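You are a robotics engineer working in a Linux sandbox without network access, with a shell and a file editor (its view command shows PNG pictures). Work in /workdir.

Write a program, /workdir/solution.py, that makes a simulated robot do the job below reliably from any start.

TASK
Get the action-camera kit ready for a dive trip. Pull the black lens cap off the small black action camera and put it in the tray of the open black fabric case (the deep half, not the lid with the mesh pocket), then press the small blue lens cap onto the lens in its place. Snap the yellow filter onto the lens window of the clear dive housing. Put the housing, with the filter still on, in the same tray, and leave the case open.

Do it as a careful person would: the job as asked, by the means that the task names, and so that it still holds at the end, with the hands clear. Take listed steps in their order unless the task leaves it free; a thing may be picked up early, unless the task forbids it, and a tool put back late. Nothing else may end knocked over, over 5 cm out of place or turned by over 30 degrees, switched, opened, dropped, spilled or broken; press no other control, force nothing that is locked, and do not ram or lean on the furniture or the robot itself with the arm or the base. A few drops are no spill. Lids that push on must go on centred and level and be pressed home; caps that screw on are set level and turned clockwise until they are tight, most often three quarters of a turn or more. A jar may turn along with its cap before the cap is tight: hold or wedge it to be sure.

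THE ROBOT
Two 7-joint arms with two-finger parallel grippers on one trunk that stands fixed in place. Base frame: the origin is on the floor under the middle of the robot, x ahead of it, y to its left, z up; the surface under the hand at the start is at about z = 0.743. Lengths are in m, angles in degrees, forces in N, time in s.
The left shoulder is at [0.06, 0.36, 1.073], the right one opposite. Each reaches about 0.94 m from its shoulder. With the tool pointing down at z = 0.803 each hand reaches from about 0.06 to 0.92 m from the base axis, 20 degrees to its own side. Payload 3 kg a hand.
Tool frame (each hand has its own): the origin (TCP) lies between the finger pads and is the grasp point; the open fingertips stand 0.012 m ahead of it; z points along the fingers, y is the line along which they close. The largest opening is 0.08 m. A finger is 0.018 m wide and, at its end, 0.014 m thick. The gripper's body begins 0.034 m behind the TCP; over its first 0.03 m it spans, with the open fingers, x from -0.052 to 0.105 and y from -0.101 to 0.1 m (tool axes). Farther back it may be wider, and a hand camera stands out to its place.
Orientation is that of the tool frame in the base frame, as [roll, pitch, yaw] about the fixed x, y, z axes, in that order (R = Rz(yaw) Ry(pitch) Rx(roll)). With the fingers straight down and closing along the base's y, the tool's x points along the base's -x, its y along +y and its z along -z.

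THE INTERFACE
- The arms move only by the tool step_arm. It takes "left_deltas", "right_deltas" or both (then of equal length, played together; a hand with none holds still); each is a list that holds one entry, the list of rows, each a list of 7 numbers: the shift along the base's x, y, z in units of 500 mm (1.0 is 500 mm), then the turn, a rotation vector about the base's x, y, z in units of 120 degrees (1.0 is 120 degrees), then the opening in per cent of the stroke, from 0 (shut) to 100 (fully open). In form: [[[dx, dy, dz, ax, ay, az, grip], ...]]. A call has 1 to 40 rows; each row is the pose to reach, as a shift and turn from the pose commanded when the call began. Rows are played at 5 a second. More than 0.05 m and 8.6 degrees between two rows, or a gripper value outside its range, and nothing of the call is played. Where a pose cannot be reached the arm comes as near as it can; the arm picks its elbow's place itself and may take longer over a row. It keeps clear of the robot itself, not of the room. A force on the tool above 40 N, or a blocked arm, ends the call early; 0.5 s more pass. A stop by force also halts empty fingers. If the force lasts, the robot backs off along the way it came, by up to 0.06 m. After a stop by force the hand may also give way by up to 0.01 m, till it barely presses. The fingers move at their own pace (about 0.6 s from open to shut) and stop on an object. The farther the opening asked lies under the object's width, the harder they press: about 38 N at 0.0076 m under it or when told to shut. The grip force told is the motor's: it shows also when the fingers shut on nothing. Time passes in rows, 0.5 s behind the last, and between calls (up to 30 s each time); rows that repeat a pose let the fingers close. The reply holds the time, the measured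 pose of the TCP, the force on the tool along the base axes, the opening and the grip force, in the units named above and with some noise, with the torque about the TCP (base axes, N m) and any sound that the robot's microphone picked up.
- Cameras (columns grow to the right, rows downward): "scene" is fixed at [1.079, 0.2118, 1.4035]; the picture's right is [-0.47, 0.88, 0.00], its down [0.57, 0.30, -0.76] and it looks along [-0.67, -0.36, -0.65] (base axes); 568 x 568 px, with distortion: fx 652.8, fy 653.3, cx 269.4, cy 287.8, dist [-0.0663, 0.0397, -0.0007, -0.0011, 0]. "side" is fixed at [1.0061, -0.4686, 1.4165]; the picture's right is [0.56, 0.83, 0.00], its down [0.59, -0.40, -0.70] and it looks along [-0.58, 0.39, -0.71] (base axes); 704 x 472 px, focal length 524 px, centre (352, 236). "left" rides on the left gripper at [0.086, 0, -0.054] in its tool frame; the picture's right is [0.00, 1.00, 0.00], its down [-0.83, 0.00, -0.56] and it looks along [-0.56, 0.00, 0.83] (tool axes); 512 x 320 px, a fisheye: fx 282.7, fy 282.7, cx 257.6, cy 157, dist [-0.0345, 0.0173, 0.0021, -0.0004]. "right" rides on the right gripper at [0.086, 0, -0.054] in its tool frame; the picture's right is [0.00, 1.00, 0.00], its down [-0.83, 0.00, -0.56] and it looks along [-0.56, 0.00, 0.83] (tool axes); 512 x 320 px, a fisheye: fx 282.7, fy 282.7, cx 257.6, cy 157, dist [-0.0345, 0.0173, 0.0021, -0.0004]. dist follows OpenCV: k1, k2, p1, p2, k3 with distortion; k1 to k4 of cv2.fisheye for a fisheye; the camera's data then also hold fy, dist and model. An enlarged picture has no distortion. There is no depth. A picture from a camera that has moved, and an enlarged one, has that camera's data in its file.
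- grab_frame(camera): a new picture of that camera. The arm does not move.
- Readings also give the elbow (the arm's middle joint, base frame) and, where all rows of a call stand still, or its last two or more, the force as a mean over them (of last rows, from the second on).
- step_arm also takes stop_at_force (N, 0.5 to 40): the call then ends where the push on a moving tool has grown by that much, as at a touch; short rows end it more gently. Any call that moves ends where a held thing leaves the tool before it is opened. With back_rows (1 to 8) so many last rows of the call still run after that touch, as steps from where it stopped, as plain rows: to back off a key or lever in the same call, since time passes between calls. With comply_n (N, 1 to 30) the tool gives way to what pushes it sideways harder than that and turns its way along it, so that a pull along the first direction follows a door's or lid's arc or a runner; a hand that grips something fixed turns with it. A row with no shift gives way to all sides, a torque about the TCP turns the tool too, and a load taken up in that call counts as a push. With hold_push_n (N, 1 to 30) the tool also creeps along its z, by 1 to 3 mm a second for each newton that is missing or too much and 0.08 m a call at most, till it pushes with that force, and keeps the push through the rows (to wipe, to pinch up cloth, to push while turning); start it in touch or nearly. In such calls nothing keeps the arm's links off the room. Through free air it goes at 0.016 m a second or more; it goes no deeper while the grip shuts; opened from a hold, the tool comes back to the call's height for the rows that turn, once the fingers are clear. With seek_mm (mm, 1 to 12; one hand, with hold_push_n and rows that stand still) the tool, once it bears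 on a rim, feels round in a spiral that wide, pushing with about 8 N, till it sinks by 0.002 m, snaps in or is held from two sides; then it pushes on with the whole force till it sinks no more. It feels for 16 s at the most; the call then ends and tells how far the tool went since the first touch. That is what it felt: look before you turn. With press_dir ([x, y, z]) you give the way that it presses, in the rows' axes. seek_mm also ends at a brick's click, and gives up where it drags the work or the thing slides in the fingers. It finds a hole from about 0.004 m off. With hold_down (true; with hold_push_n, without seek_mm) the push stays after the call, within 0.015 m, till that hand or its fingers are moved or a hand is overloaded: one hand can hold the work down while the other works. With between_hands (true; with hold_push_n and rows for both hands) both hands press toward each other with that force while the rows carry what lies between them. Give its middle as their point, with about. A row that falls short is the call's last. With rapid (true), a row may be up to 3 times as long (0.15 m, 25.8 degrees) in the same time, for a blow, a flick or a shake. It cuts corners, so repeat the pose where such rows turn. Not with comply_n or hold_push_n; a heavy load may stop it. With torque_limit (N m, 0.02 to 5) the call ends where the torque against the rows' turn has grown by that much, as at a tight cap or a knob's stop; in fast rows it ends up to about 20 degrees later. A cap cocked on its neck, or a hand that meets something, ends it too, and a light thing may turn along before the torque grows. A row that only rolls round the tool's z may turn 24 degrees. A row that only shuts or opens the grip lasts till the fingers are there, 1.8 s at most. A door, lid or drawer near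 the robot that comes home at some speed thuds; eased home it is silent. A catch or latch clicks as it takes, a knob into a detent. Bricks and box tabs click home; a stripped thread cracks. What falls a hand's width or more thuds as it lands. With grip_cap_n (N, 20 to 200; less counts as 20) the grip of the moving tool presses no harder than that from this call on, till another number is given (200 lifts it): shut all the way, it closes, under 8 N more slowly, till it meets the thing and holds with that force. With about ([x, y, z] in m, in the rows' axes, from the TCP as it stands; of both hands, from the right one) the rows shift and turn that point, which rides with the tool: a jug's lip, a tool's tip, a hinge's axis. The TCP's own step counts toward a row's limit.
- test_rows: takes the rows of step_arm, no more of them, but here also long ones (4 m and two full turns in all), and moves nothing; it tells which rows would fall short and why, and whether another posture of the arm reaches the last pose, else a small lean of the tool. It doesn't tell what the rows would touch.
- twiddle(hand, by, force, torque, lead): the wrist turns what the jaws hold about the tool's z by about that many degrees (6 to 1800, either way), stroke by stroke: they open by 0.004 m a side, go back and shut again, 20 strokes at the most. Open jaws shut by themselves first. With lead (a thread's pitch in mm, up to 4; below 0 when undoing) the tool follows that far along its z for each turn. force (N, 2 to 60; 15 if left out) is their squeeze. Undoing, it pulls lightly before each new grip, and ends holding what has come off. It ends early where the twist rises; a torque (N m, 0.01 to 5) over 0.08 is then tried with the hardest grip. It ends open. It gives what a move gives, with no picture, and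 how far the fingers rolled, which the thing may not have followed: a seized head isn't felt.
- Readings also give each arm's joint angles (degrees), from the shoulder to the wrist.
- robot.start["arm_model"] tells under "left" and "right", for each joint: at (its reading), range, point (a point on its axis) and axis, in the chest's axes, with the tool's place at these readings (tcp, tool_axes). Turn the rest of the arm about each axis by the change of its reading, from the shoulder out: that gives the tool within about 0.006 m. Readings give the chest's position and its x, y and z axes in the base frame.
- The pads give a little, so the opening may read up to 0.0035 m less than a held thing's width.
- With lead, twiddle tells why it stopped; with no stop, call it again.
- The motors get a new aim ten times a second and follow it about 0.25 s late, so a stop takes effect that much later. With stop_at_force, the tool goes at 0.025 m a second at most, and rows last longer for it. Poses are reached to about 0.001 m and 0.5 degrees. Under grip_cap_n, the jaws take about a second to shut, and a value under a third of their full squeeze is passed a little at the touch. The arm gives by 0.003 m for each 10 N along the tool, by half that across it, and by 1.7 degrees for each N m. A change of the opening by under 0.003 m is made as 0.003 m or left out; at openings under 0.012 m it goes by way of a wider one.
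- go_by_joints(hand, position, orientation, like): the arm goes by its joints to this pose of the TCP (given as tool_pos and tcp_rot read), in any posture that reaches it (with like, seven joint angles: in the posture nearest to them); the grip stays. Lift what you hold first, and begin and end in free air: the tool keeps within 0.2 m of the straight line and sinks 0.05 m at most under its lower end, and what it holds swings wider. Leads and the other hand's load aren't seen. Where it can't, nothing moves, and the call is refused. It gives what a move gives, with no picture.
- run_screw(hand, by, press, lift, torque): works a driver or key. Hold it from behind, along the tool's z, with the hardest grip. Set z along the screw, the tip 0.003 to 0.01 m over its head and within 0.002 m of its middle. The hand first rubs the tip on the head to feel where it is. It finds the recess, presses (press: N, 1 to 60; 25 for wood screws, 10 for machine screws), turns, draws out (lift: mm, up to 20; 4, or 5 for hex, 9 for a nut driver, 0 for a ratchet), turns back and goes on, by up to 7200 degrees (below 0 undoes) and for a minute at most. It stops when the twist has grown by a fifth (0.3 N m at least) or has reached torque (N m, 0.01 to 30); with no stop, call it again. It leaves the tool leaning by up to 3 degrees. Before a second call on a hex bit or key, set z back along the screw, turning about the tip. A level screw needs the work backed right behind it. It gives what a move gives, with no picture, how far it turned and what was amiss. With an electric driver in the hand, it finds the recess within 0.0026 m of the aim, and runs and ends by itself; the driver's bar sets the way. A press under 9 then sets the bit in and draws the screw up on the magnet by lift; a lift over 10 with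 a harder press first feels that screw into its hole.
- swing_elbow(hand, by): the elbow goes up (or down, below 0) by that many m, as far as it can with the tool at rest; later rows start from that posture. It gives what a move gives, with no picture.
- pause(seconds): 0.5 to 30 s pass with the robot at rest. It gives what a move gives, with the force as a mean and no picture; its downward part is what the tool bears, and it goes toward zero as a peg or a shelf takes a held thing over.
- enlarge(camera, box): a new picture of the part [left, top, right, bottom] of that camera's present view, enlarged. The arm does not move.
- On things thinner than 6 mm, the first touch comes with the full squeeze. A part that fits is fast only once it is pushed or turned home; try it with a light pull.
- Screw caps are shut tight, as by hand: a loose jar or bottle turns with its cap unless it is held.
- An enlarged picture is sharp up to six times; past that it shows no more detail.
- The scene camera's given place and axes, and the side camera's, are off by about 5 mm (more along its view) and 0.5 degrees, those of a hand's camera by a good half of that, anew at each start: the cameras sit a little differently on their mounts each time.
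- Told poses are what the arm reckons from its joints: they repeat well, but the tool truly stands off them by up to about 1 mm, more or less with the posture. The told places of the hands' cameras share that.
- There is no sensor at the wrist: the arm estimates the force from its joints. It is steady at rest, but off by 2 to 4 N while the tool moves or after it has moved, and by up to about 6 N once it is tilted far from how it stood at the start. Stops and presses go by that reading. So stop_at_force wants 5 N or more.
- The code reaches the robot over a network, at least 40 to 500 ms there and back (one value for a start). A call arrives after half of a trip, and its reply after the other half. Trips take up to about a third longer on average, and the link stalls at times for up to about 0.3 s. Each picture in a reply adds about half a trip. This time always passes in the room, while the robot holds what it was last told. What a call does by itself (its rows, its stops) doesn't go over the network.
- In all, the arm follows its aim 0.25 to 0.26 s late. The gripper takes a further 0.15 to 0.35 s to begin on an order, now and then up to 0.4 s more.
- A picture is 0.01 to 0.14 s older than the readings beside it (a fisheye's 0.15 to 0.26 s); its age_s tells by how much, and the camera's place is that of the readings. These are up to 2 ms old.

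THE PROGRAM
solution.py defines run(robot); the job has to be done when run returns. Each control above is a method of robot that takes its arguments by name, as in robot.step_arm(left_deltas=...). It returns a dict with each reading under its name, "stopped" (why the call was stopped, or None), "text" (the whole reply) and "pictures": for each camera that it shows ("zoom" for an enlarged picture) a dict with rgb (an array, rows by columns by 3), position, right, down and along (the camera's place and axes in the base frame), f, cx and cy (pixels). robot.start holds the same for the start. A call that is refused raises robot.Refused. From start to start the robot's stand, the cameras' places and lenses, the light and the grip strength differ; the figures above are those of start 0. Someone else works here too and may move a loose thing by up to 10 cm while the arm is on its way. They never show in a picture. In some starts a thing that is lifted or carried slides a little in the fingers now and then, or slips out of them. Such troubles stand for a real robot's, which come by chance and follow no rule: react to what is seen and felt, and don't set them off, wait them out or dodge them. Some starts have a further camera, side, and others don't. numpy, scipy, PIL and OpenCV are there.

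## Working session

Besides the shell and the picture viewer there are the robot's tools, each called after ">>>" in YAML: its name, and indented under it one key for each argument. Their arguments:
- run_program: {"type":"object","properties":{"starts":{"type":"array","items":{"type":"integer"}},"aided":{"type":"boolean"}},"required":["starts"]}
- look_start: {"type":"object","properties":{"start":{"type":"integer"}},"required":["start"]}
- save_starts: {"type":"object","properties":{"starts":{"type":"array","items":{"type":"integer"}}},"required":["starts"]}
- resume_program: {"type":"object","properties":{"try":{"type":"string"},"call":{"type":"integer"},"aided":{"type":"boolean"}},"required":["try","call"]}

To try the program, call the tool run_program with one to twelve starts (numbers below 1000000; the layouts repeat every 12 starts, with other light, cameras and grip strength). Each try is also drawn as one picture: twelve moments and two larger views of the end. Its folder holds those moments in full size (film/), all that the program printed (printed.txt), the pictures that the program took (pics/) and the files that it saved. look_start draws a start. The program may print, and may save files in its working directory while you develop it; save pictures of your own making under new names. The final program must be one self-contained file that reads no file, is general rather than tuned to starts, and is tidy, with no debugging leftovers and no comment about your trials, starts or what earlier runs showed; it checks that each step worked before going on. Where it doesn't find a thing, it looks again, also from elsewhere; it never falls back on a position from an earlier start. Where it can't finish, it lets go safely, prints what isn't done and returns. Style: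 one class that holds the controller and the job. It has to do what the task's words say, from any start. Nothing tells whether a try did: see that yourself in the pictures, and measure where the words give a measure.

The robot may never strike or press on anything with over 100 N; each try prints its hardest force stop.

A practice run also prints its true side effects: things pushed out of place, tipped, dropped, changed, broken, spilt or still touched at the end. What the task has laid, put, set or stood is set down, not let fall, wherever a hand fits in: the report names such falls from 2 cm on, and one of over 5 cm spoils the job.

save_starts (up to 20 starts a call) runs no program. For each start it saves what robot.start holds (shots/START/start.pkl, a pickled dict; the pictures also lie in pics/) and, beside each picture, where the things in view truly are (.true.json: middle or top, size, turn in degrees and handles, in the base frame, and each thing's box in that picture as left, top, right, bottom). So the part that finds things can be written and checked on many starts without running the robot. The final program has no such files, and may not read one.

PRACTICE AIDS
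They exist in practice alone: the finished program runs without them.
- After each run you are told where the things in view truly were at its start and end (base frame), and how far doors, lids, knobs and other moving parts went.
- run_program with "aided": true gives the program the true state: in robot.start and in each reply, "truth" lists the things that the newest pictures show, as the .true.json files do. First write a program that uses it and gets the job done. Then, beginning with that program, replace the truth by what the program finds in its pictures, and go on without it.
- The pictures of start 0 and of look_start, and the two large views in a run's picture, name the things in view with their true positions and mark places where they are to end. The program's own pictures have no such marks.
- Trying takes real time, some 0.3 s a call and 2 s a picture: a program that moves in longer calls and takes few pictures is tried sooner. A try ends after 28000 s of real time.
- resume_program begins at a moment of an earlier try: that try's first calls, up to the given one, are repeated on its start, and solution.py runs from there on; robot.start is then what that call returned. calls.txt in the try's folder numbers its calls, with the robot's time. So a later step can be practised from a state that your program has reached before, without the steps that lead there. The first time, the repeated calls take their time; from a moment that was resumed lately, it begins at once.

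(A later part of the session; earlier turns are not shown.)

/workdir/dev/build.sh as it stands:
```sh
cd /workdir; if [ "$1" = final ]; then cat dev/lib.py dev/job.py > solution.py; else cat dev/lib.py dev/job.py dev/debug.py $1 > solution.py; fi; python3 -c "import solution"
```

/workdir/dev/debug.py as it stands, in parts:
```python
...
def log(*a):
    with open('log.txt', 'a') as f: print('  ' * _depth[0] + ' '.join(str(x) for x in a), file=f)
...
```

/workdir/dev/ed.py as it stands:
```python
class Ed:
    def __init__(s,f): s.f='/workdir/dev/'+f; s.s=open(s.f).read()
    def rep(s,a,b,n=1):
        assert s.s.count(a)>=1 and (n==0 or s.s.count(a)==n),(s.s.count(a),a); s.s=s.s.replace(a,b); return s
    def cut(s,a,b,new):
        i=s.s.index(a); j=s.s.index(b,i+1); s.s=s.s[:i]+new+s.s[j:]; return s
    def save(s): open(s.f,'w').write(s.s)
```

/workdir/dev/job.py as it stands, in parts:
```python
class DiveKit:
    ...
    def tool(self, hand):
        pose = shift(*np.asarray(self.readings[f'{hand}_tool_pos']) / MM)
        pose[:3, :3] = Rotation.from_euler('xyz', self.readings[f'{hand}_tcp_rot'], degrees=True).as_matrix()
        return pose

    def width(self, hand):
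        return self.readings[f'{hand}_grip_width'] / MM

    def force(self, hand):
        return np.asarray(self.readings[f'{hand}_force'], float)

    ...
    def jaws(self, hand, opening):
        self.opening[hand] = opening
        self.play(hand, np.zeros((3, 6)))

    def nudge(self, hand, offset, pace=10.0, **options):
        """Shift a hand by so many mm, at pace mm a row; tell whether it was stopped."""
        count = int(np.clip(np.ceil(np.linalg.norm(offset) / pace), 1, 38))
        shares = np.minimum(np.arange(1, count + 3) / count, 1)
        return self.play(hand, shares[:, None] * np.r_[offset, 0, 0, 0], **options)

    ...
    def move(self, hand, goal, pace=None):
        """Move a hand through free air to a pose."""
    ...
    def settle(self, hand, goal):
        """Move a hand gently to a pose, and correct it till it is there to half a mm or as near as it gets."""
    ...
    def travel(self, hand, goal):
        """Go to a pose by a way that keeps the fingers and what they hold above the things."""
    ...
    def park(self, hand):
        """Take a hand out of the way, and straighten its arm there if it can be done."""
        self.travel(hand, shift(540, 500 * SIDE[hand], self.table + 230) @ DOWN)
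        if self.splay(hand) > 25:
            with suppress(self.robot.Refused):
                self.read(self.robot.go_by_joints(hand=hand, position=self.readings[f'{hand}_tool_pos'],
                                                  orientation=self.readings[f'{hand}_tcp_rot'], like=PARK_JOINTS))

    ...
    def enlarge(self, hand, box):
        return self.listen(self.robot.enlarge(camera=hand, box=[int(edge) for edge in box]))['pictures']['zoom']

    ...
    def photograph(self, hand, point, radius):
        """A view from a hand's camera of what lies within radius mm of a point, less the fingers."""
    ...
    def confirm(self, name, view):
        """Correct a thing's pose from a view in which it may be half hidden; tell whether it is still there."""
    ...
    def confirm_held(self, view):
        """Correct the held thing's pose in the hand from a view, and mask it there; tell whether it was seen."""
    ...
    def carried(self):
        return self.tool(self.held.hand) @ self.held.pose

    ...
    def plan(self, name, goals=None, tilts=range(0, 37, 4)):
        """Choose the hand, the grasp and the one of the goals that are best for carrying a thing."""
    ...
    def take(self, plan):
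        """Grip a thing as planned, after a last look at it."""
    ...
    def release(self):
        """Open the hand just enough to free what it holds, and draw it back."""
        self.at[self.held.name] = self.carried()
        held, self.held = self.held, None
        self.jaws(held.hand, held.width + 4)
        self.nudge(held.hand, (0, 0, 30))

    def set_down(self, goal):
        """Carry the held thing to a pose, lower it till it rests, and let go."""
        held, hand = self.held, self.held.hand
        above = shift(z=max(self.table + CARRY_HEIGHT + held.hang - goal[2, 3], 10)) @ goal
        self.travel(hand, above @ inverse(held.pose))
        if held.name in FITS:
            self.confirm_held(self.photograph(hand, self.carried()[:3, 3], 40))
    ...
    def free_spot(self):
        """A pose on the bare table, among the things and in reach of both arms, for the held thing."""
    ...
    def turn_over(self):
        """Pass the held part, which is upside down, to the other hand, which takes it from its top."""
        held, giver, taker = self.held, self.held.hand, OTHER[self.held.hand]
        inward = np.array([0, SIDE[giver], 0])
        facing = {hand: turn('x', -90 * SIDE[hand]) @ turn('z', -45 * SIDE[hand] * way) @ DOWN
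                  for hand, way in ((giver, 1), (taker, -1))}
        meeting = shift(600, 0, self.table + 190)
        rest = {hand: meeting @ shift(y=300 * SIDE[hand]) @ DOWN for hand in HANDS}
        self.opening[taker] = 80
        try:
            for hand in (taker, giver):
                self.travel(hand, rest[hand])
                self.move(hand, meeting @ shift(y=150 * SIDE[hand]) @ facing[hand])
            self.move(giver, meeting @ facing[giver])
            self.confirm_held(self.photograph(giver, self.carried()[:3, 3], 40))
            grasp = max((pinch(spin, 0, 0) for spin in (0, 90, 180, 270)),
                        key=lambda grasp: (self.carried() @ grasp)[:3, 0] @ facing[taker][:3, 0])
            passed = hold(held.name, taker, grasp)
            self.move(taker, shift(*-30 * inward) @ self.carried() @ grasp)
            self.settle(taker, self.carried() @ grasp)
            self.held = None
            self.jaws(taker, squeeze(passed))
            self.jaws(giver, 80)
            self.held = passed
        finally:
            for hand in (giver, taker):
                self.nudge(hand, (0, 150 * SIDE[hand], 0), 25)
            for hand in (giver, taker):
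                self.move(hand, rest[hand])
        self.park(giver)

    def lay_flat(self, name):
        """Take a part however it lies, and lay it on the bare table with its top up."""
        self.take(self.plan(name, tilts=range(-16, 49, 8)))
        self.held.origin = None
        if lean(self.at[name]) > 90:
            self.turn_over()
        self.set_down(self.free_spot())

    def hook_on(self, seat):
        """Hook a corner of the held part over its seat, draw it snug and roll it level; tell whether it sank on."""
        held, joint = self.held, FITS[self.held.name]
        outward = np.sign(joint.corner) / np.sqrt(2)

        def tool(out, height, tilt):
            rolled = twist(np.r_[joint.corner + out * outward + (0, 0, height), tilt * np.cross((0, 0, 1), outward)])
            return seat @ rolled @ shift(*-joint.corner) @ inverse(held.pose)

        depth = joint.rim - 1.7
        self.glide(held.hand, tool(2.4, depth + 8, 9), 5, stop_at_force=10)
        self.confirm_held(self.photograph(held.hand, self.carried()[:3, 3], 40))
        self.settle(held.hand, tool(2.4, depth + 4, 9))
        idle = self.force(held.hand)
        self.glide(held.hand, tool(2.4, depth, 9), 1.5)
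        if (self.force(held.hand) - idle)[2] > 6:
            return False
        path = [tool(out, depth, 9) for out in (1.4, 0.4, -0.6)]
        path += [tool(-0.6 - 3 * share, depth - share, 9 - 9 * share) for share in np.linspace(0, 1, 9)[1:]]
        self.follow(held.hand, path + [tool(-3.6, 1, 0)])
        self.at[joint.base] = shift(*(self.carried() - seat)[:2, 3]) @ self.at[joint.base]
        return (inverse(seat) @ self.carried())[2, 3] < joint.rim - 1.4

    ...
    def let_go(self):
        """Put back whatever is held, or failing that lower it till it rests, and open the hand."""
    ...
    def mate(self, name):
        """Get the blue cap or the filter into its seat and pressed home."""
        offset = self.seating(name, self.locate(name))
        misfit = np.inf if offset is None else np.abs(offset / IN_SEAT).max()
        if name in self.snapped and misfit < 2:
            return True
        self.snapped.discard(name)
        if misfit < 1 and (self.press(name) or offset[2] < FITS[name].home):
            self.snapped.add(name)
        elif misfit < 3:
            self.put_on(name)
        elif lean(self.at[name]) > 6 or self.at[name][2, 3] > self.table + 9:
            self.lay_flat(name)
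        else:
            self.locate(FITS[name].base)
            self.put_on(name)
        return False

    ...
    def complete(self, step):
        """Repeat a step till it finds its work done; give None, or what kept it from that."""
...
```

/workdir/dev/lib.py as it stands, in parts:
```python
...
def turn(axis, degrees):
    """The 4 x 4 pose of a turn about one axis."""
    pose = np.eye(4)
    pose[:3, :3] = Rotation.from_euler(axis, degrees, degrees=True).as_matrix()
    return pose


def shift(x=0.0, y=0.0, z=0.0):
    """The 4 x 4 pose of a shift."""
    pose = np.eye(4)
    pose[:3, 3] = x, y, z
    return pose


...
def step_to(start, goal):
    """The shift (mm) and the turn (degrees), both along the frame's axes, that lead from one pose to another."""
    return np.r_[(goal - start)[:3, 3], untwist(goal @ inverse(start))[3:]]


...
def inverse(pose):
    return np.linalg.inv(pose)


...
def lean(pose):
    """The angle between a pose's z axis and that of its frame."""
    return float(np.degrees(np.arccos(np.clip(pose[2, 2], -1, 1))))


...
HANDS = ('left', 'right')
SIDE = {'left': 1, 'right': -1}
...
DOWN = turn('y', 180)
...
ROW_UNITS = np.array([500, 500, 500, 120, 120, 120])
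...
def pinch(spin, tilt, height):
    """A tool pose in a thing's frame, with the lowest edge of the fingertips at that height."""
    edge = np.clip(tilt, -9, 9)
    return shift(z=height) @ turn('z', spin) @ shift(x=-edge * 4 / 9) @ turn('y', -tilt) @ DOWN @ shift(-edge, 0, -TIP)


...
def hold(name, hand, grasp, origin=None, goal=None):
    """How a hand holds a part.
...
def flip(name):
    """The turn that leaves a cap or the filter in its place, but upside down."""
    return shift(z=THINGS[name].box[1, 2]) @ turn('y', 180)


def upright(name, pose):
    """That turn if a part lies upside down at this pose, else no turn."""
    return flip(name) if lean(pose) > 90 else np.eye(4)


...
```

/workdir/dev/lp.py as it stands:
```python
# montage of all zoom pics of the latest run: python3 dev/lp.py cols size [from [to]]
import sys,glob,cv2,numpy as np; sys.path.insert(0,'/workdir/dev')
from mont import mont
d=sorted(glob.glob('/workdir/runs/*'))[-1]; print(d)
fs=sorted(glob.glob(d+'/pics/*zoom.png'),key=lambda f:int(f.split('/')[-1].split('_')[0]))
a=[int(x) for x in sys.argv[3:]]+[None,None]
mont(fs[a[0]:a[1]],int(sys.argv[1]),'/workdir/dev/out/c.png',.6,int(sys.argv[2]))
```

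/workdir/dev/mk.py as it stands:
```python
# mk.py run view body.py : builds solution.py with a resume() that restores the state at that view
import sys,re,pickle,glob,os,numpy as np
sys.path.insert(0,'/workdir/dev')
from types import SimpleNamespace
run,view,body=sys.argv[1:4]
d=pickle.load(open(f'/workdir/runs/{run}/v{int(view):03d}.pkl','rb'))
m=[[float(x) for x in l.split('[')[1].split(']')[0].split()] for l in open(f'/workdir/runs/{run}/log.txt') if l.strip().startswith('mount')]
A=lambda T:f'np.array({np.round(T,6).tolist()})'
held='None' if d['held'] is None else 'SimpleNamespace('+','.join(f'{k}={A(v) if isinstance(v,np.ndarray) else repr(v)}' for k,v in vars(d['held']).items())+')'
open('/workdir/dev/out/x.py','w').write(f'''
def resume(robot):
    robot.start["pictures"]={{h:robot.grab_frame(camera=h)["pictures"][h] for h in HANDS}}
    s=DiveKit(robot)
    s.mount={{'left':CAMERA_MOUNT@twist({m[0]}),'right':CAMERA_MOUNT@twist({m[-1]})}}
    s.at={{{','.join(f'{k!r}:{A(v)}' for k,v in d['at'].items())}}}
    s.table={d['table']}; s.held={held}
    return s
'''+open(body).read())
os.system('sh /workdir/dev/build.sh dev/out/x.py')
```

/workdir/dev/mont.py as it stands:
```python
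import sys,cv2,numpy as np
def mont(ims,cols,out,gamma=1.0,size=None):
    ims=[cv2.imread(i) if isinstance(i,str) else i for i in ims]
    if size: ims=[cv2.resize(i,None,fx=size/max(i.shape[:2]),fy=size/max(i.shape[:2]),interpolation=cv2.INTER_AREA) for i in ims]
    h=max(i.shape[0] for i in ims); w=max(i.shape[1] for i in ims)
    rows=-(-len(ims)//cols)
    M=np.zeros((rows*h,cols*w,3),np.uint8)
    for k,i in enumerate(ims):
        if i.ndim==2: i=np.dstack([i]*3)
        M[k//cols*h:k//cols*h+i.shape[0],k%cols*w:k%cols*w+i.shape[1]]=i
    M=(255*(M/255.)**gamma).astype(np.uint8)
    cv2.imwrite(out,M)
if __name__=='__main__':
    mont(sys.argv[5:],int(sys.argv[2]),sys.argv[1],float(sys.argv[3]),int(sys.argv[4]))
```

View /workdir/dev/out/c.png

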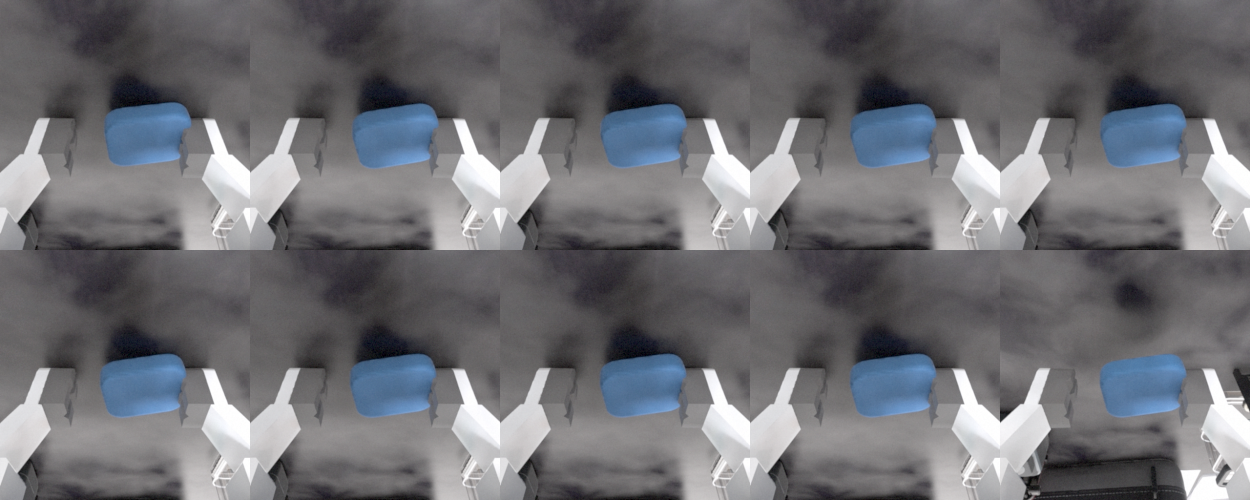

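```bash
cd /workdir/dev && python3 - <<'E'
from ed import Ed
e=Ed('job.py')
e.rep('''        """Open the hand just enough to free what it holds, and draw it back."""
''','''        """Open the hand just enough to free what it holds, draw it back, and feel whether it is empty.

        A part's thin wall can catch on a finger. The other hand then takes it off, and it is laid on the table.
        """
''')
e.rep('''        self.nudge(held.hand, (0, 0, 30))

''','''        self.nudge(held.hand, (0, 0, 30))
        self.jaws(held.hand, held.width - 7)
        if self.readings[f'{held.hand}_finger_force'] > 1.5 and not held.hang:
            self.held = held
            self.turn_over()
            self.lay_flat()

''')
e.rep('''        """Pass the held part, which is upside down, to the other hand, which takes it from its top."""
''','''        """Pass the held part to the other hand, which takes it from its far side."""
''')
e.rep('''            grasp = max((pinch(spin, 0, 0) for spin in (0, 90, 180, 270)),
''','''            grasp = max((upright(held.name, held.pose) @ pinch(spin, 0, 0) for spin in (0, 90, 180, 270)),
''')
e.rep('''            self.jaws(giver, 80)
''','''            self.jaws(giver, held.width + 6)
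''')
e.cut('''    def lay_flat(self, name):''','''    def hook_on''','''    def lay_flat(self):
        """Lay the held part on the bare table with its top up."""
        self.held.origin = None
        if lean(self.held.pose) < 90:
            self.turn_over()
        self.set_down(self.free_spot())

''')
e.rep('''            self.lay_flat(name)
''','''            self.take(self.plan(name, tilts=range(-16, 49, 8)))
            self.lay_flat()
''')
e.save()
E
cd .. && cat > dev/x1.py <<'E'
def run(robot):
    k = resume(robot); h = 'right'
    k.opening[h] = 29.9
    k.held = hold('blue cap', h, inverse(k.at['blue cap']) @ k.tool(h), k.at['blue cap']); k.held.width = 35.4
    k.let_go()
    print(k.complete(lambda: k.mate('blue cap')))
    k.park(h)
E
python3 dev/mk.py 036_start854326 24 dev/x1.py; cat dev/sm.py | grep -n lay_flat
```

```text
14:        elif re.match(r'> (put_on|stow_housing|turn_over|lay_flat|stow_cap|pull_cap|fetch|level|upright|poke)',s): e=s[2:].replace(' cap','')[:16]
```

>>> resume_program:
  try: "035_start854326"
  call: 108

```text
start 854326: the program ran to its end; ended at 510 s after 147 calls; force stops 0; side effects: spare cap is still touched; picture: runs/042_start854326/film.png
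truly, at the start (base frame, m): action camera middle [0.639, -0.112, 0.747], turned -86.0 degrees; clear dive housing middle [0.584, 0.081, 0.753], turned -83.0 degrees; black storage case tray top [0.756, -0.013, 0.735], turned -73.0 degrees; yellow dive filter middle [0.565, 0.22, 0.735], turned -83.0 degrees; blue storage case zip middle [0.702, 0.375, 0.756], slid to 0.104 (shut 0.104, open 0.0); housing latch middle [0.587, 0.124, 0.743], turned to -0.0 degrees (shut 0.0, open 80.0); blue storage case lid middle [0.765, 0.43, 0.789], turned to -0.0 degrees (shut 0.0, open 180.0); housing record button middle [0.621, 0.103, 0.746], slid to -0.0 (shut 0.0, open 0.003); housing thumb screw middle [0.552, 0.092, 0.746], turned to 0.0 degrees (shut 0.0, open 180.0); housing back door middle [0.592, 0.082, 0.732], turned to -0.0 degrees (shut 0.0, open 150.0); housing buckle middle [0.545, 0.066, 0.746], turned to 0.0 degrees (shut 0.0, open -50.0); blue storage case middle [0.764, 0.43, 0.748], turned -87.0 degrees; clear cloth sleeve middle [0.772, 0.158, 0.731]; grey lens cloth middle [0.772, 0.153, 0.731], its own corners [[0.714, 0.216, 0.731], [0.724, 0.082, 0.734], [0.83, 0.09, 0.732], [0.82, 0.224, 0.731]], 100% lying open; camera power button middle [0.65, -0.133, 0.758], slid to -0.0 (shut 0.0, open 0.001); black lens cap middle [0.63, -0.098, 0.761], turned -86.0 degrees
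truly, at the end (base frame, m): action camera middle [0.639, -0.113, 0.747], turned -86.0 degrees; clear dive housing middle [0.584, 0.081, 0.753], turned -83.0 degrees; black storage case tray top [0.756, -0.013, 0.735], turned -73.0 degrees; blue lens cap middle [0.542, -0.496, 0.953], turned -86.0 degrees; parcel scale tare button middle [0.621, 0.625, 0.749], slid to -0.0 (shut 0.0, open 0.002); blue storage case zip middle [0.702, 0.375, 0.756], slid to 0.104 (shut 0.104, open 0.0); blue storage case lid middle [0.765, 0.43, 0.789], turned to -0.0 degrees (shut 0.0, open 180.0); blue storage case middle [0.764, 0.43, 0.748], turned -87.0 degrees; parcel scale middle [0.699, 0.69, 0.739], turned -83.0 degrees; yellow dive filter middle [0.565, 0.22, 0.735], turned -83.0 degrees; magenta dive filter middle [0.844, -0.501, 0.735], turned -75.0 degrees; camera battery middle [0.83, -0.381, 0.736], turned -108.0 degrees; thumb screw middle [0.752, -0.266, 0.737], turned -53.0 degrees; battery door slide lock middle [0.651, -0.146, 0.756], slid to -0.0 (shut 0.0, open 0.005); camera battery door middle [0.641, -0.147, 0.744], turned to 0.2 degrees (shut 0.0, open 90.0); camera battery middle [0.851, -0.313, 0.736], turned -69.0 degrees
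truly, parts that move: blue storage case zip slides from 104 (shut) to 0 (open) mm: 104 at the start, 104 to 104 on the way, 104 at the end; housing latch turns from 0 (shut) to 80 (open) degrees: -0 at the start, -0 to -0 on the way, -0 at the end; blue storage case lid turns from 0 (shut) to 180 (open) degrees: -0 at the start, -0 to -0 on the way, -0 at the end; housing record button slides from 0 (shut) to 3 (open) mm: -0 at the start, -0 to -0 on the way, -0 at the end; housing thumb screw turns from 0 (shut) to 180 (open) degrees: 0 at the start, 0 to 0 on the way, 0 at the end; housing back door turns from 0 (shut) to 150 (open) degrees: -0 at the start, -0 to -0 on the way, -0 at the end; housing buckle turns from 0 (shut) to -50 (open) degrees: 0 at the start, 0 to 0 on the way, 0 at the end; camera power button slides from 0 (shut) to 1 (open) mm: -0 at the start, -0 to -0 on the way, -0 at the end
the blue cap is not to be seen
```

```bash
cd /workdir && python3 dev/sm.py 042 600; grep -E "\[0\. 0\. 0\. 0\. 0\. 0\.\]|^ *> (turn|lay|rel|put|press)|!!" runs/042*/log.txt | sed 's/\[0.*F/ /' | cut -c1-110
```

```text
start854326 #143 t510 turn_over;!#22slip;no-bluecap*44;!#140the blue cap is not to be seen
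  > release
    #8 t217 r   [0.6, 1.6, 4.1] w39.8/39 g 0.1 
    #10 t220 r   [0.1, 2.5, 1.1] w32.1/28 g 23.4 
    > turn_over
      #21 t249 l   [-1.3, -0.3, 3.7] w32.8/27 g 39.4 
      #22 t251 r   [6.0, -1.6, -4.8] w40.5/41 g 0.0 
      !! RuntimeError the blue cap slipped out of the fingers
    !! RuntimeError the blue cap slipped out of the fingers
  !! RuntimeError the blue cap slipped out of the fingers
    !! LookupError the blue cap is not to be seen
  !! LookupError the blue cap is not to be seen
```

```bash
cd /workdir; grep -n -A14 "#17 " runs/042*/log.txt | cut -c1-190 | head -16; sed -n '24,30p' runs/042*/calls.txt | tr '\n' ';'; python3 dev/lp.py 2 420 0 2
```

```text
22:      #17 view 1 right
23-      fit model [1] (598.29 9.47 920.78 | h79.80 t46.36,43.06) d [-0.72  2.26  1.92 -2.94  2.4   0.51] agree [0.85]
24-      #18 t244 l [  -1.2 -106.1    0.1   -5.9   -1.7   -4.8] -> (598.60 44.00 919.60 | h91.51 t42.90,-46.49) F [-3.1, -1.7, 1.1] w80.1/80 g 0.0 
25-      > settle left (599.36 13.74 919.87 | h91.31 t43.03,-46.40)
26-        #19 t246 l [  0.8 -30.3   0.3   0.2   0.1  -0. ] stop_at_force -> (600.00 14.10 920.60 | h91.44 t43.00,-46.41) F [-2.4, -0.5, -0.8] w80.1/80 g 0.0 
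27-        #20 t247 l [-0.5 -0.3 -0.6  0.   0.  -0. ] -> (599.00 13.80 919.30 | h91.34 t43.00,-46.41) F [-2.6, -1.2, 0.8] w80.1/80 g 0.0 
28-      #21 t249 l [0. 0. 0. 0. 0. 0.] -> (600.40 13.40 920.00 | h91.25 t42.60,-46.86) F [-1.3, -0.3, 3.7] w32.8/27 g 39.4 
29-      #22 t251 r [0. 0. 0. 0. 0. 0.] -> (601.00 -0.50 917.60 | h90.09 t-44.40,45.60) F [6.0, -1.6, -4.8] w40.5/41 g 0.0 
30-      !! RuntimeError the blue cap slipped out of the fingers
31-    !! RuntimeError the blue cap slipped out of the fingers
32-  !! RuntimeError the blue cap slipped out of the fingers
33-> mate blue cap
34-  > locate blue cap
35-    > measure blue cap (599.47 9.04 729.70 | h79.90 t46.38,43.10) 0
36-      #24 t261 r [ -60.6 -407.1   39.9  -85.2   35.2  -35.2] -> (539.70 -500.30 959.90 | h-0.00 t0.10,0.10) F [-0.7, 3.9, 2.1] w41.3/41 g 0.1 
24 29.9 s enlarge;25 31.7 s step_arm;26 31.9 s enlarge;27 63.1 s step_arm;28 65.1 s step_arm;29 65.2 s enlarge;30 68.3 s step_arm;/workdir/runs/042_start854326
```

View /workdir/dev/out/c.png

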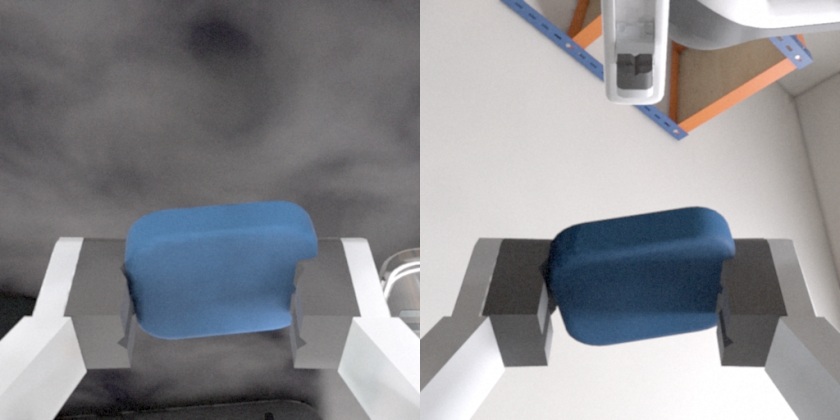

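```bash
cd /workdir; cat > dev/x4.py <<'E'
METHODS = [('slow', 400), ('fast', 400)]
def run(robot):
    k = resume(robot); h = 'right'; rng = np.random.default_rng(1); name = 'blue cap'
    def grips(ws):
        k.readings = robot.step_arm(right_deltas=[[[0] * 6 + [w / 0.8] for w in ws]]); k.opening[h] = ws[-1]
    for method, n in METHODS:
        for i in range(n):
            if i % 20 == 0:
                k.jaws(h, 45.4); k.nudge(h, (0, 0, 30))
                k.confirm(name, k.photograph(h, k.at[name][:3, 3], 40))
                goal = k.at[name] @ pinch(0, 0, 1); k.settle(h, goal)
            grips([29.9] * 3 if method == 'fast' else [39.8, 36.5, 36.5, 33.2, 33.2, 29.9, 29.9])
            w, g = k.width(h), k.readings['right_finger_force']
            log('STAT', method, i, round(w, 1), g)
            if g > 6:
                k.enlarge(h, [130, 160, 380, 320]); k.jaws(h, 55); k.enlarge(h, [130, 160, 380, 320])
                k.nudge(h, (0, 0, 15)); k.jaws(h, 28)
                if k.readings['right_finger_force'] > 1.5:
                    print('snag', method, i); return
                k.jaws(h, 55); k.settle(h, goal)
            step = step_to(k.tool(h), goal @ shift(0, *rng.uniform(-.8, .8, 2))) / ROW_UNITS
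            k.readings = robot.step_arm(right_deltas=[[[0] * 6 + [45.4 / .8]] * 3 + [step.tolist() + [45.4 / .8]]])
E
python3 dev/mk.py 036_start854326 24 dev/x4.py; cat > dev/st.py <<'E'
import glob,numpy as np
d=sorted(glob.glob('/workdir/runs/*'))[-1]
S=[l.split()[1:] for l in open(d+'/log.txt') if l.strip().startswith('STAT')]
for m in dict.fromkeys(s[0] for s in S):
    v=np.array([[float(x) for x in s[2:]] for s in S if s[0]==m]); q=[0,1,5,25,50,75,95,99,100]
    print(d[-18:],m,len(v),'w',np.percentile(v[:,0],q).round(1),'g',np.percentile(v[:,1],q).round(1))
E
```

```text
(no output)
```

>>> resume_program:
  try: "035_start854326"
  call: 107

```text
start 854326: the program ran to its end; ended at 3803 s after 1842 calls; force stops 6, the hardest at 95 N; side effects: none; picture: runs/043_start854326/film.png
truly, at the start (base frame, m): action camera middle [0.639, -0.112, 0.747], turned -86.0 degrees; clear dive housing middle [0.584, 0.081, 0.753], turned -83.0 degrees; black storage case tray top [0.756, -0.013, 0.735], turned -73.0 degrees; yellow dive filter middle [0.565, 0.22, 0.735], turned -83.0 degrees; blue storage case zip middle [0.702, 0.375, 0.756], slid to 0.104 (shut 0.104, open 0.0); housing latch middle [0.587, 0.124, 0.743], turned to -0.0 degrees (shut 0.0, open 80.0); blue storage case lid middle [0.765, 0.43, 0.789], turned to -0.0 degrees (shut 0.0, open 180.0); housing record button middle [0.621, 0.103, 0.746], slid to -0.0 (shut 0.0, open 0.003); housing thumb screw middle [0.552, 0.092, 0.746], turned to 0.0 degrees (shut 0.0, open 180.0); housing back door middle [0.592, 0.082, 0.732], turned to -0.0 degrees (shut 0.0, open 150.0); housing buckle middle [0.545, 0.066, 0.746], turned to 0.0 degrees (shut 0.0, open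 -50.0); blue storage case middle [0.764, 0.43, 0.748], turned -87.0 degrees; clear cloth sleeve middle [0.772, 0.158, 0.731]; grey lens cloth middle [0.772, 0.153, 0.731], its own corners [[0.714, 0.216, 0.731], [0.724, 0.082, 0.734], [0.83, 0.09, 0.732], [0.82, 0.224, 0.731]], 100% lying open; camera power button middle [0.65, -0.133, 0.758], slid to -0.0 (shut 0.0, open 0.001); black lens cap middle [0.63, -0.098, 0.761], turned -86.0 degrees
truly, at the end (base frame, m): action camera middle [0.639, -0.113, 0.747], turned -86.0 degrees; clear dive housing middle [0.584, 0.081, 0.753], turned -83.0 degrees; black storage case tray top [0.756, -0.013, 0.735], turned -73.0 degrees; blue lens cap middle [0.545, -0.013, 0.734], turned -80.0 degrees; housing buckle middle [0.545, 0.066, 0.746], turned to 0.0 degrees (shut 0.0, open -50.0); housing thumb screw middle [0.552, 0.092, 0.746], turned to 0.0 degrees (shut 0.0, open 180.0); housing back door middle [0.592, 0.082, 0.732], turned to -0.0 degrees (shut 0.0, open 150.0); housing record button middle [0.621, 0.103, 0.746], slid to -0.0 (shut 0.0, open 0.003); camera record button middle [0.616, -0.132, 0.743], slid to -0.0 (shut 0.0, open 0.001); black storage case zip middle [0.681, 0.018, 0.757], slid to 0.0 (shut 0.104, open 0.0); housing latch middle [0.587, 0.124, 0.743], turned to -0.0 degrees (shut 0.0, open 80.0); tilting camera mount middle [0.671, -0.11, 0.746], turned -86.0 degrees; camera power button middle [0.65, -0.133, 0.758], slid to -0.0 (shut 0.0, open 0.001); camera battery door middle [0.641, -0.147, 0.744], turned to 0.2 degrees (shut 0.0, open 90.0); mount buckle middle [0.686, -0.111, 0.748], turned to 0.1 degrees (shut 0.0, open 50.0); fitted adhesive base middle [0.693, -0.109, 0.748], turned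 -89.0 degrees
truly, parts that move: blue storage case zip slides from 104 (shut) to 0 (open) mm: 104 at the start, 104 to 104 on the way, 104 at the end; housing latch turns from 0 (shut) to 80 (open) degrees: -0 at the start, -0 to -0 on the way, -0 at the end; blue storage case lid turns from 0 (shut) to 180 (open) degrees: -0 at the start, -0 to -0 on the way, -0 at the end; housing record button slides from 0 (shut) to 3 (open) mm: -0 at the start, -0 to -0 on the way, -0 at the end; housing thumb screw turns from 0 (shut) to 180 (open) degrees: 0 at the start, 0 to 0 on the way, 0 at the end; housing back door turns from 0 (shut) to 150 (open) degrees: -0 at the start, -0 to -0 on the way, -0 at the end; housing buckle turns from 0 (shut) to -50 (open) degrees: 0 at the start, 0 to 0 on the way, 0 at the end; camera power button slides from 0 (shut) to 1 (open) mm: -0 at the start, -0 to -0 on the way, -0 at the end
```

```bash
cd /workdir && python3 dev/st.py
```

```text
ns/043_start854326 slow 400 w [24.5 28.1 28.2 28.6 28.9 29.1 30.3 31.5 33.7] g [ 0.   1.4  2.2  2.9  3.2  3.5  3.9  4.4 22.5]
ns/043_start854326 fast 400 w [27.4 28.2 28.4 28.6 29.8 30.3 30.3 30.4 32.1] g [ 1.5  1.8  2.   2.4  2.8  3.4  4.   4.3 13.9]
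```

```bash
cd /workdir; sh dev/build.sh final; f=runs/043_start854326; grep -n "stopped\|stops so far" $f/log.txt | sed 's/\[.*F/ F/' | awk '{k=$0; sub(/.*stops so far/,"",k); if(k!=p) print substr($0,1,170); p=k}' | head; echo; grep STAT $f/log.txt | awk '$5>5||$5<1||$4<27.9||$4>31' | tr '\n' ';'; echo; grep "confirm blue" $f/log.txt | cut -c18-75 | awk 'NR%4==1'; grep -v "step_arm$\|enlarge$" $f/calls.txt | head
```

```text
STAT slow 31 31.5 1.6;STAT slow 72 24.5 11.7;STAT slow 124 33.7 22.5;STAT slow 128 31.5 1.8;STAT slow 132 27.5 1.8;STAT slow 152 30.1 5.7;STAT slow 174 27.7 3.9;STAT slow 211 30.3 0.0;STAT slow 216 29.6 0.0;STAT slow 281 33.2 1.3;STAT slow 282 31.5 2.2;STAT slow 290 28.9 0.1;STAT slow 357 27.5 4.9;STAT fast 36 31.1 1.9;STAT fast 142 27.4 2.3;STAT fast 276 30.3 6.3;STAT fast 302 32.1 13.9;
0 True (514.09 -27.59 730.44 | h6.96 t0.36,-0.05) d [-0.6 
4 True (519.66 -26.71 730.52 | h7.58 t0.30,-0.04) d [ 5.  
8 True (515.73 -25.18 730.20 | h8.30 t0.26,-0.04) d [-1.8 
12 True (525.40 -21.17 730.68 | h8.80 t0.24,-0.02) d [1.5 
16 True (530.68 -19.18 730.55 | h9.21 t0.22,-0.02) d [-2.8
20 True (539.53 -16.69 730.55 | h9.30 t0.20,-0.00) d [ 3.1
24 True (542.56 -16.01 730.47 | h9.15 t0.17,0.01) d [ 0.8 
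28 True (543.43 -13.16 730.54 | h9.30 t0.17,0.02) d [-2.1 
32 True (548.68 -11.78 730.75 | h9.65 t0.15,0.03) d [ 1.8 
36 True (542.94 -14.30 730.49 | h9.91 t0.17,0.03) d [ 1.4 
52 108.5 s go_by_joints
108 202.5 s grab_frame
109 202.8 s grab_frame
```

```bash
cd /workdir && cat > dev/x1.py <<'E'
def run(robot):
    k = resume(robot); h = 'right'
    pic = lambda: k.enlarge(h, [90, 130, 420, 320])
    k.jaws(h, 39.4); k.nudge(h, (0, 0, 30)); k.jaws(h, 28.4)
    held = hold('blue cap', h, pinch(0, 0, 1))
    giver, taker = h, 'left'
    inward = np.array([0, SIDE[giver], 0])
    facing = {hand: turn('x', -90 * SIDE[hand]) @ turn('z', -45 * SIDE[hand] * way) @ DOWN for hand, way in ((giver, 1), (taker, -1))}
    meeting = shift(600, 0, k.table + 190)
    rest = {hand: meeting @ shift(y=300 * SIDE[hand]) @ DOWN for hand in HANDS}
    k.opening[taker] = 80
    for hand in (taker, giver):
        k.travel(hand, rest[hand]); k.move(hand, meeting @ shift(y=150 * SIDE[hand]) @ facing[hand])
    k.move(giver, meeting @ facing[giver])
    k.held = held; k.confirm_held(k.photograph(giver, k.carried()[:3, 3], 40)); car = k.carried(); k.held = None
    grasp = max((flip('blue cap') @ pinch(spin, 0, -3) for spin in (0, 90, 180, 270)), key=lambda g: (car @ g)[:3, 0] @ facing[taker][:3, 0])
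    k.move(taker, shift(*-30 * inward) @ car @ grasp); k.settle(taker, car @ grasp)
    def rep(s): log('REP', s, 'Fg', k.force(giver), 'wg %.1f g %.0f' % (k.width(giver), k.readings['right_finger_force']), 'wt %.1f g %.0f' % (k.width(taker), k.readings['left_finger_force']), k.readings['stopped']); pic()
    k.jaws(taker, 27); rep('grip')
    for w in (40, 48, 58, 80):
        k.jaws(giver, w); rep(w)
    for _ in range(2):
        k.nudge(giver, (0, -8, 0), 1); rep('back')
E
python3 dev/mk.py 036_start854326 24 dev/x1.py
```

```text
(no output)
```

>>> resume_program:
  try: "035_start854326"
  call: 108

```text
start 854326: the program ran to its end; ended at 257 s after 32 calls; force stops 0; side effects: spare cap tipped; spare cap is still touched; picture: runs/044_start854326/film.png
truly, at the start (base frame, m): action camera middle [0.639, -0.112, 0.747], turned -86.0 degrees; clear dive housing middle [0.584, 0.081, 0.753], turned -83.0 degrees; black storage case tray top [0.756, -0.013, 0.735], turned -73.0 degrees; yellow dive filter middle [0.565, 0.22, 0.735], turned -83.0 degrees; blue storage case zip middle [0.702, 0.375, 0.756], slid to 0.104 (shut 0.104, open 0.0); housing latch middle [0.587, 0.124, 0.743], turned to -0.0 degrees (shut 0.0, open 80.0); blue storage case lid middle [0.765, 0.43, 0.789], turned to -0.0 degrees (shut 0.0, open 180.0); housing record button middle [0.621, 0.103, 0.746], slid to -0.0 (shut 0.0, open 0.003); housing thumb screw middle [0.552, 0.092, 0.746], turned to 0.0 degrees (shut 0.0, open 180.0); housing back door middle [0.592, 0.082, 0.732], turned to -0.0 degrees (shut 0.0, open 150.0); housing buckle middle [0.545, 0.066, 0.746], turned to 0.0 degrees (shut 0.0, open -50.0); blue storage case middle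 [0.764, 0.43, 0.748], turned -87.0 degrees; clear cloth sleeve middle [0.772, 0.158, 0.731]; grey lens cloth middle [0.772, 0.153, 0.731], its own corners [[0.714, 0.216, 0.731], [0.724, 0.082, 0.734], [0.83, 0.09, 0.732], [0.82, 0.224, 0.731]], 100% lying open; camera power button middle [0.65, -0.133, 0.758], slid to -0.0 (shut 0.0, open 0.001); black lens cap middle [0.63, -0.098, 0.761], turned -86.0 degrees
truly, at the end (base frame, m): action camera middle [0.639, -0.113, 0.747], turned -86.0 degrees; clear dive housing middle [0.584, 0.081, 0.753], turned -83.0 degrees; black storage case tray top [0.756, -0.013, 0.735], turned -73.0 degrees; blue lens cap middle [0.588, -0.005, 0.931], turned -8.0 degrees; black storage case zip middle [0.681, 0.018, 0.757], slid to 0.0 (shut 0.104, open 0.0); housing buckle middle [0.545, 0.066, 0.746], turned to 0.0 degrees (shut 0.0, open -50.0); camera power button middle [0.65, -0.133, 0.758], slid to -0.0 (shut 0.0, open 0.001); housing thumb screw middle [0.552, 0.092, 0.746], turned to 0.0 degrees (shut 0.0, open 180.0); tilting camera mount middle [0.671, -0.11, 0.746], turned -86.0 degrees; housing record button middle [0.621, 0.103, 0.746], slid to -0.0 (shut 0.0, open 0.003); housing back door middle [0.592, 0.082, 0.732], turned to -0.0 degrees (shut 0.0, open 150.0); camera record button middle [0.616, -0.132, 0.743], slid to -0.0 (shut 0.0, open 0.001); mount buckle middle [0.686, -0.111, 0.748], turned to 0.1 degrees (shut 0.0, open 50.0); fitted adhesive base middle [0.693, -0.109, 0.748], turned -89.0 degrees; mount thumb screw middle [0.676, -0.133, 0.747], turned to 0.0 degrees (shut 0.0, open 180.0); housing latch middle [0.587, 0.124, 0.743], turned to -0.0 degrees (shut 0.0, open 80.0)
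truly, parts that move: blue storage case zip slides from 104 (shut) to 0 (open) mm: 104 at the start, 104 to 104 on the way, 104 at the end; housing latch turns from 0 (shut) to 80 (open) degrees: -0 at the start, -0 to -0 on the way, -0 at the end; blue storage case lid turns from 0 (shut) to 180 (open) degrees: -0 at the start, -0 to -0 on the way, -0 at the end; housing record button slides from 0 (shut) to 3 (open) mm: -0 at the start, -0 to -0 on the way, -0 at the end; housing thumb screw turns from 0 (shut) to 180 (open) degrees: 0 at the start, 0 to 0 on the way, 0 at the end; housing back door turns from 0 (shut) to 150 (open) degrees: -0 at the start, -0 to -0 on the way, -0 at the end; housing buckle turns from 0 (shut) to -50 (open) degrees: 0 at the start, 0 to 0 on the way, 0 at the end; camera power button slides from 0 (shut) to 1 (open) mm: -0 at the start, -0 to -0 on the way, -0 at the end
```

```bash
cd /workdir && python3 dev/lp.py 4 300; grep REP $(ls -d runs/* | tail -1)/log.txt | cut -c1-150
```

```text
/workdir/runs/044_start854326
REP grip Fg [-1.2  0.3  2.9] wg 32.5 g 24 wt 33.2 g 39 None
REP 40 Fg [ 3.8 -0.1 -1.4] wg 39.8 g 0 wt 33.2 g 40 None
REP 48 Fg [ 5.9  1.  -3.4] wg 46.7 g 0 wt 33.2 g 39 None
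REP 58 Fg [ 9.2  2.2 -4.6] wg 57.1 g 0 wt 33.2 g 40 None
REP 80 Fg [ 15.    1.6 -11.5] wg 77.5 g 0 wt 33.2 g 39 None
REP back Fg [ 22.9   7.5 -19.6] wg 76.2 g 0 wt 33.2 g 39 None
REP back Fg [ 21.8  16.3 -15.7] wg 76.7 g 0 wt 32.1 g 36 None
```

View /workdir/dev/out/c.png

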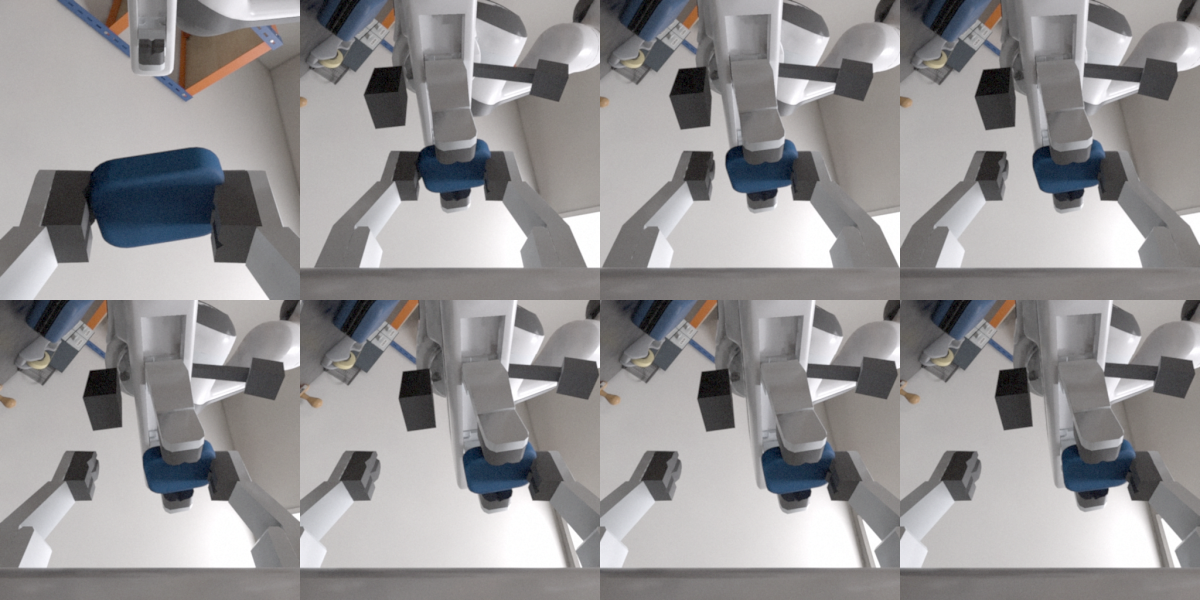

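```bash
cd /workdir && cp dev/out/final_v5.py solution.py && wc -l solution.py && cat dev/build.sh && diff dev/out/job_v5.py dev/job.py; diff dev/out/lib_v5.py dev/lib.py; ls; ls tries 2>/dev/null | tail -30
```

```text
1356 solution.py
cd /workdir; if [ "$1" = final ]; then cat dev/lib.py dev/job.py > solution.py; else cat dev/lib.py dev/job.py dev/debug.py $1 > solution.py; fi; python3 -c "import solution"
400c400,403
<         """Open the hand just enough to free what it holds, and draw it back."""
---
>         """Open the hand just enough to free what it holds, draw it back, and feel whether it is empty.
> 
>         A part's thin wall can catch on a finger. The other hand then takes it off, and it is laid on the table.
>         """
404a408,412
>         self.jaws(held.hand, held.width - 7)
>         if self.readings[f'{held.hand}_finger_force'] > 1.5 and not held.hang:
>             self.held = held
>             self.turn_over()
>             self.lay_flat()
442c450
<         """Pass the held part, which is upside down, to the other hand, which takes it from its top."""
---
>         """Pass the held part to the other hand, which takes it from its far side."""
456c464
<             grasp = max((pinch(spin, 0, 0) for spin in (0, 90, 180, 270)),
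---
>             grasp = max((upright(held.name, held.pose) @ pinch(spin, 0, 0) for spin in (0, 90, 180, 270)),
463c471
<             self.jaws(giver, 80)
---
>             self.jaws(giver, held.width + 6)
472,474c480,481
<     def lay_flat(self, name):
<         """Take a part however it lies, and lay it on the bare table with its top up."""
<         self.take(self.plan(name, tilts=range(-16, 49, 8)))
---
>     def lay_flat(self):
>         """Lay the held part on the bare table with its top up."""
476c483
<         if lean(self.at[name]) > 90:
---
>         if lean(self.held.pose) < 90:
628c635,636
<             self.lay_flat(name)
---
>             self.take(self.plan(name, tilts=range(-16, 49, 8)))
>             self.lay_flat()
dev
pics
runs
shots
solution.py
start0
```

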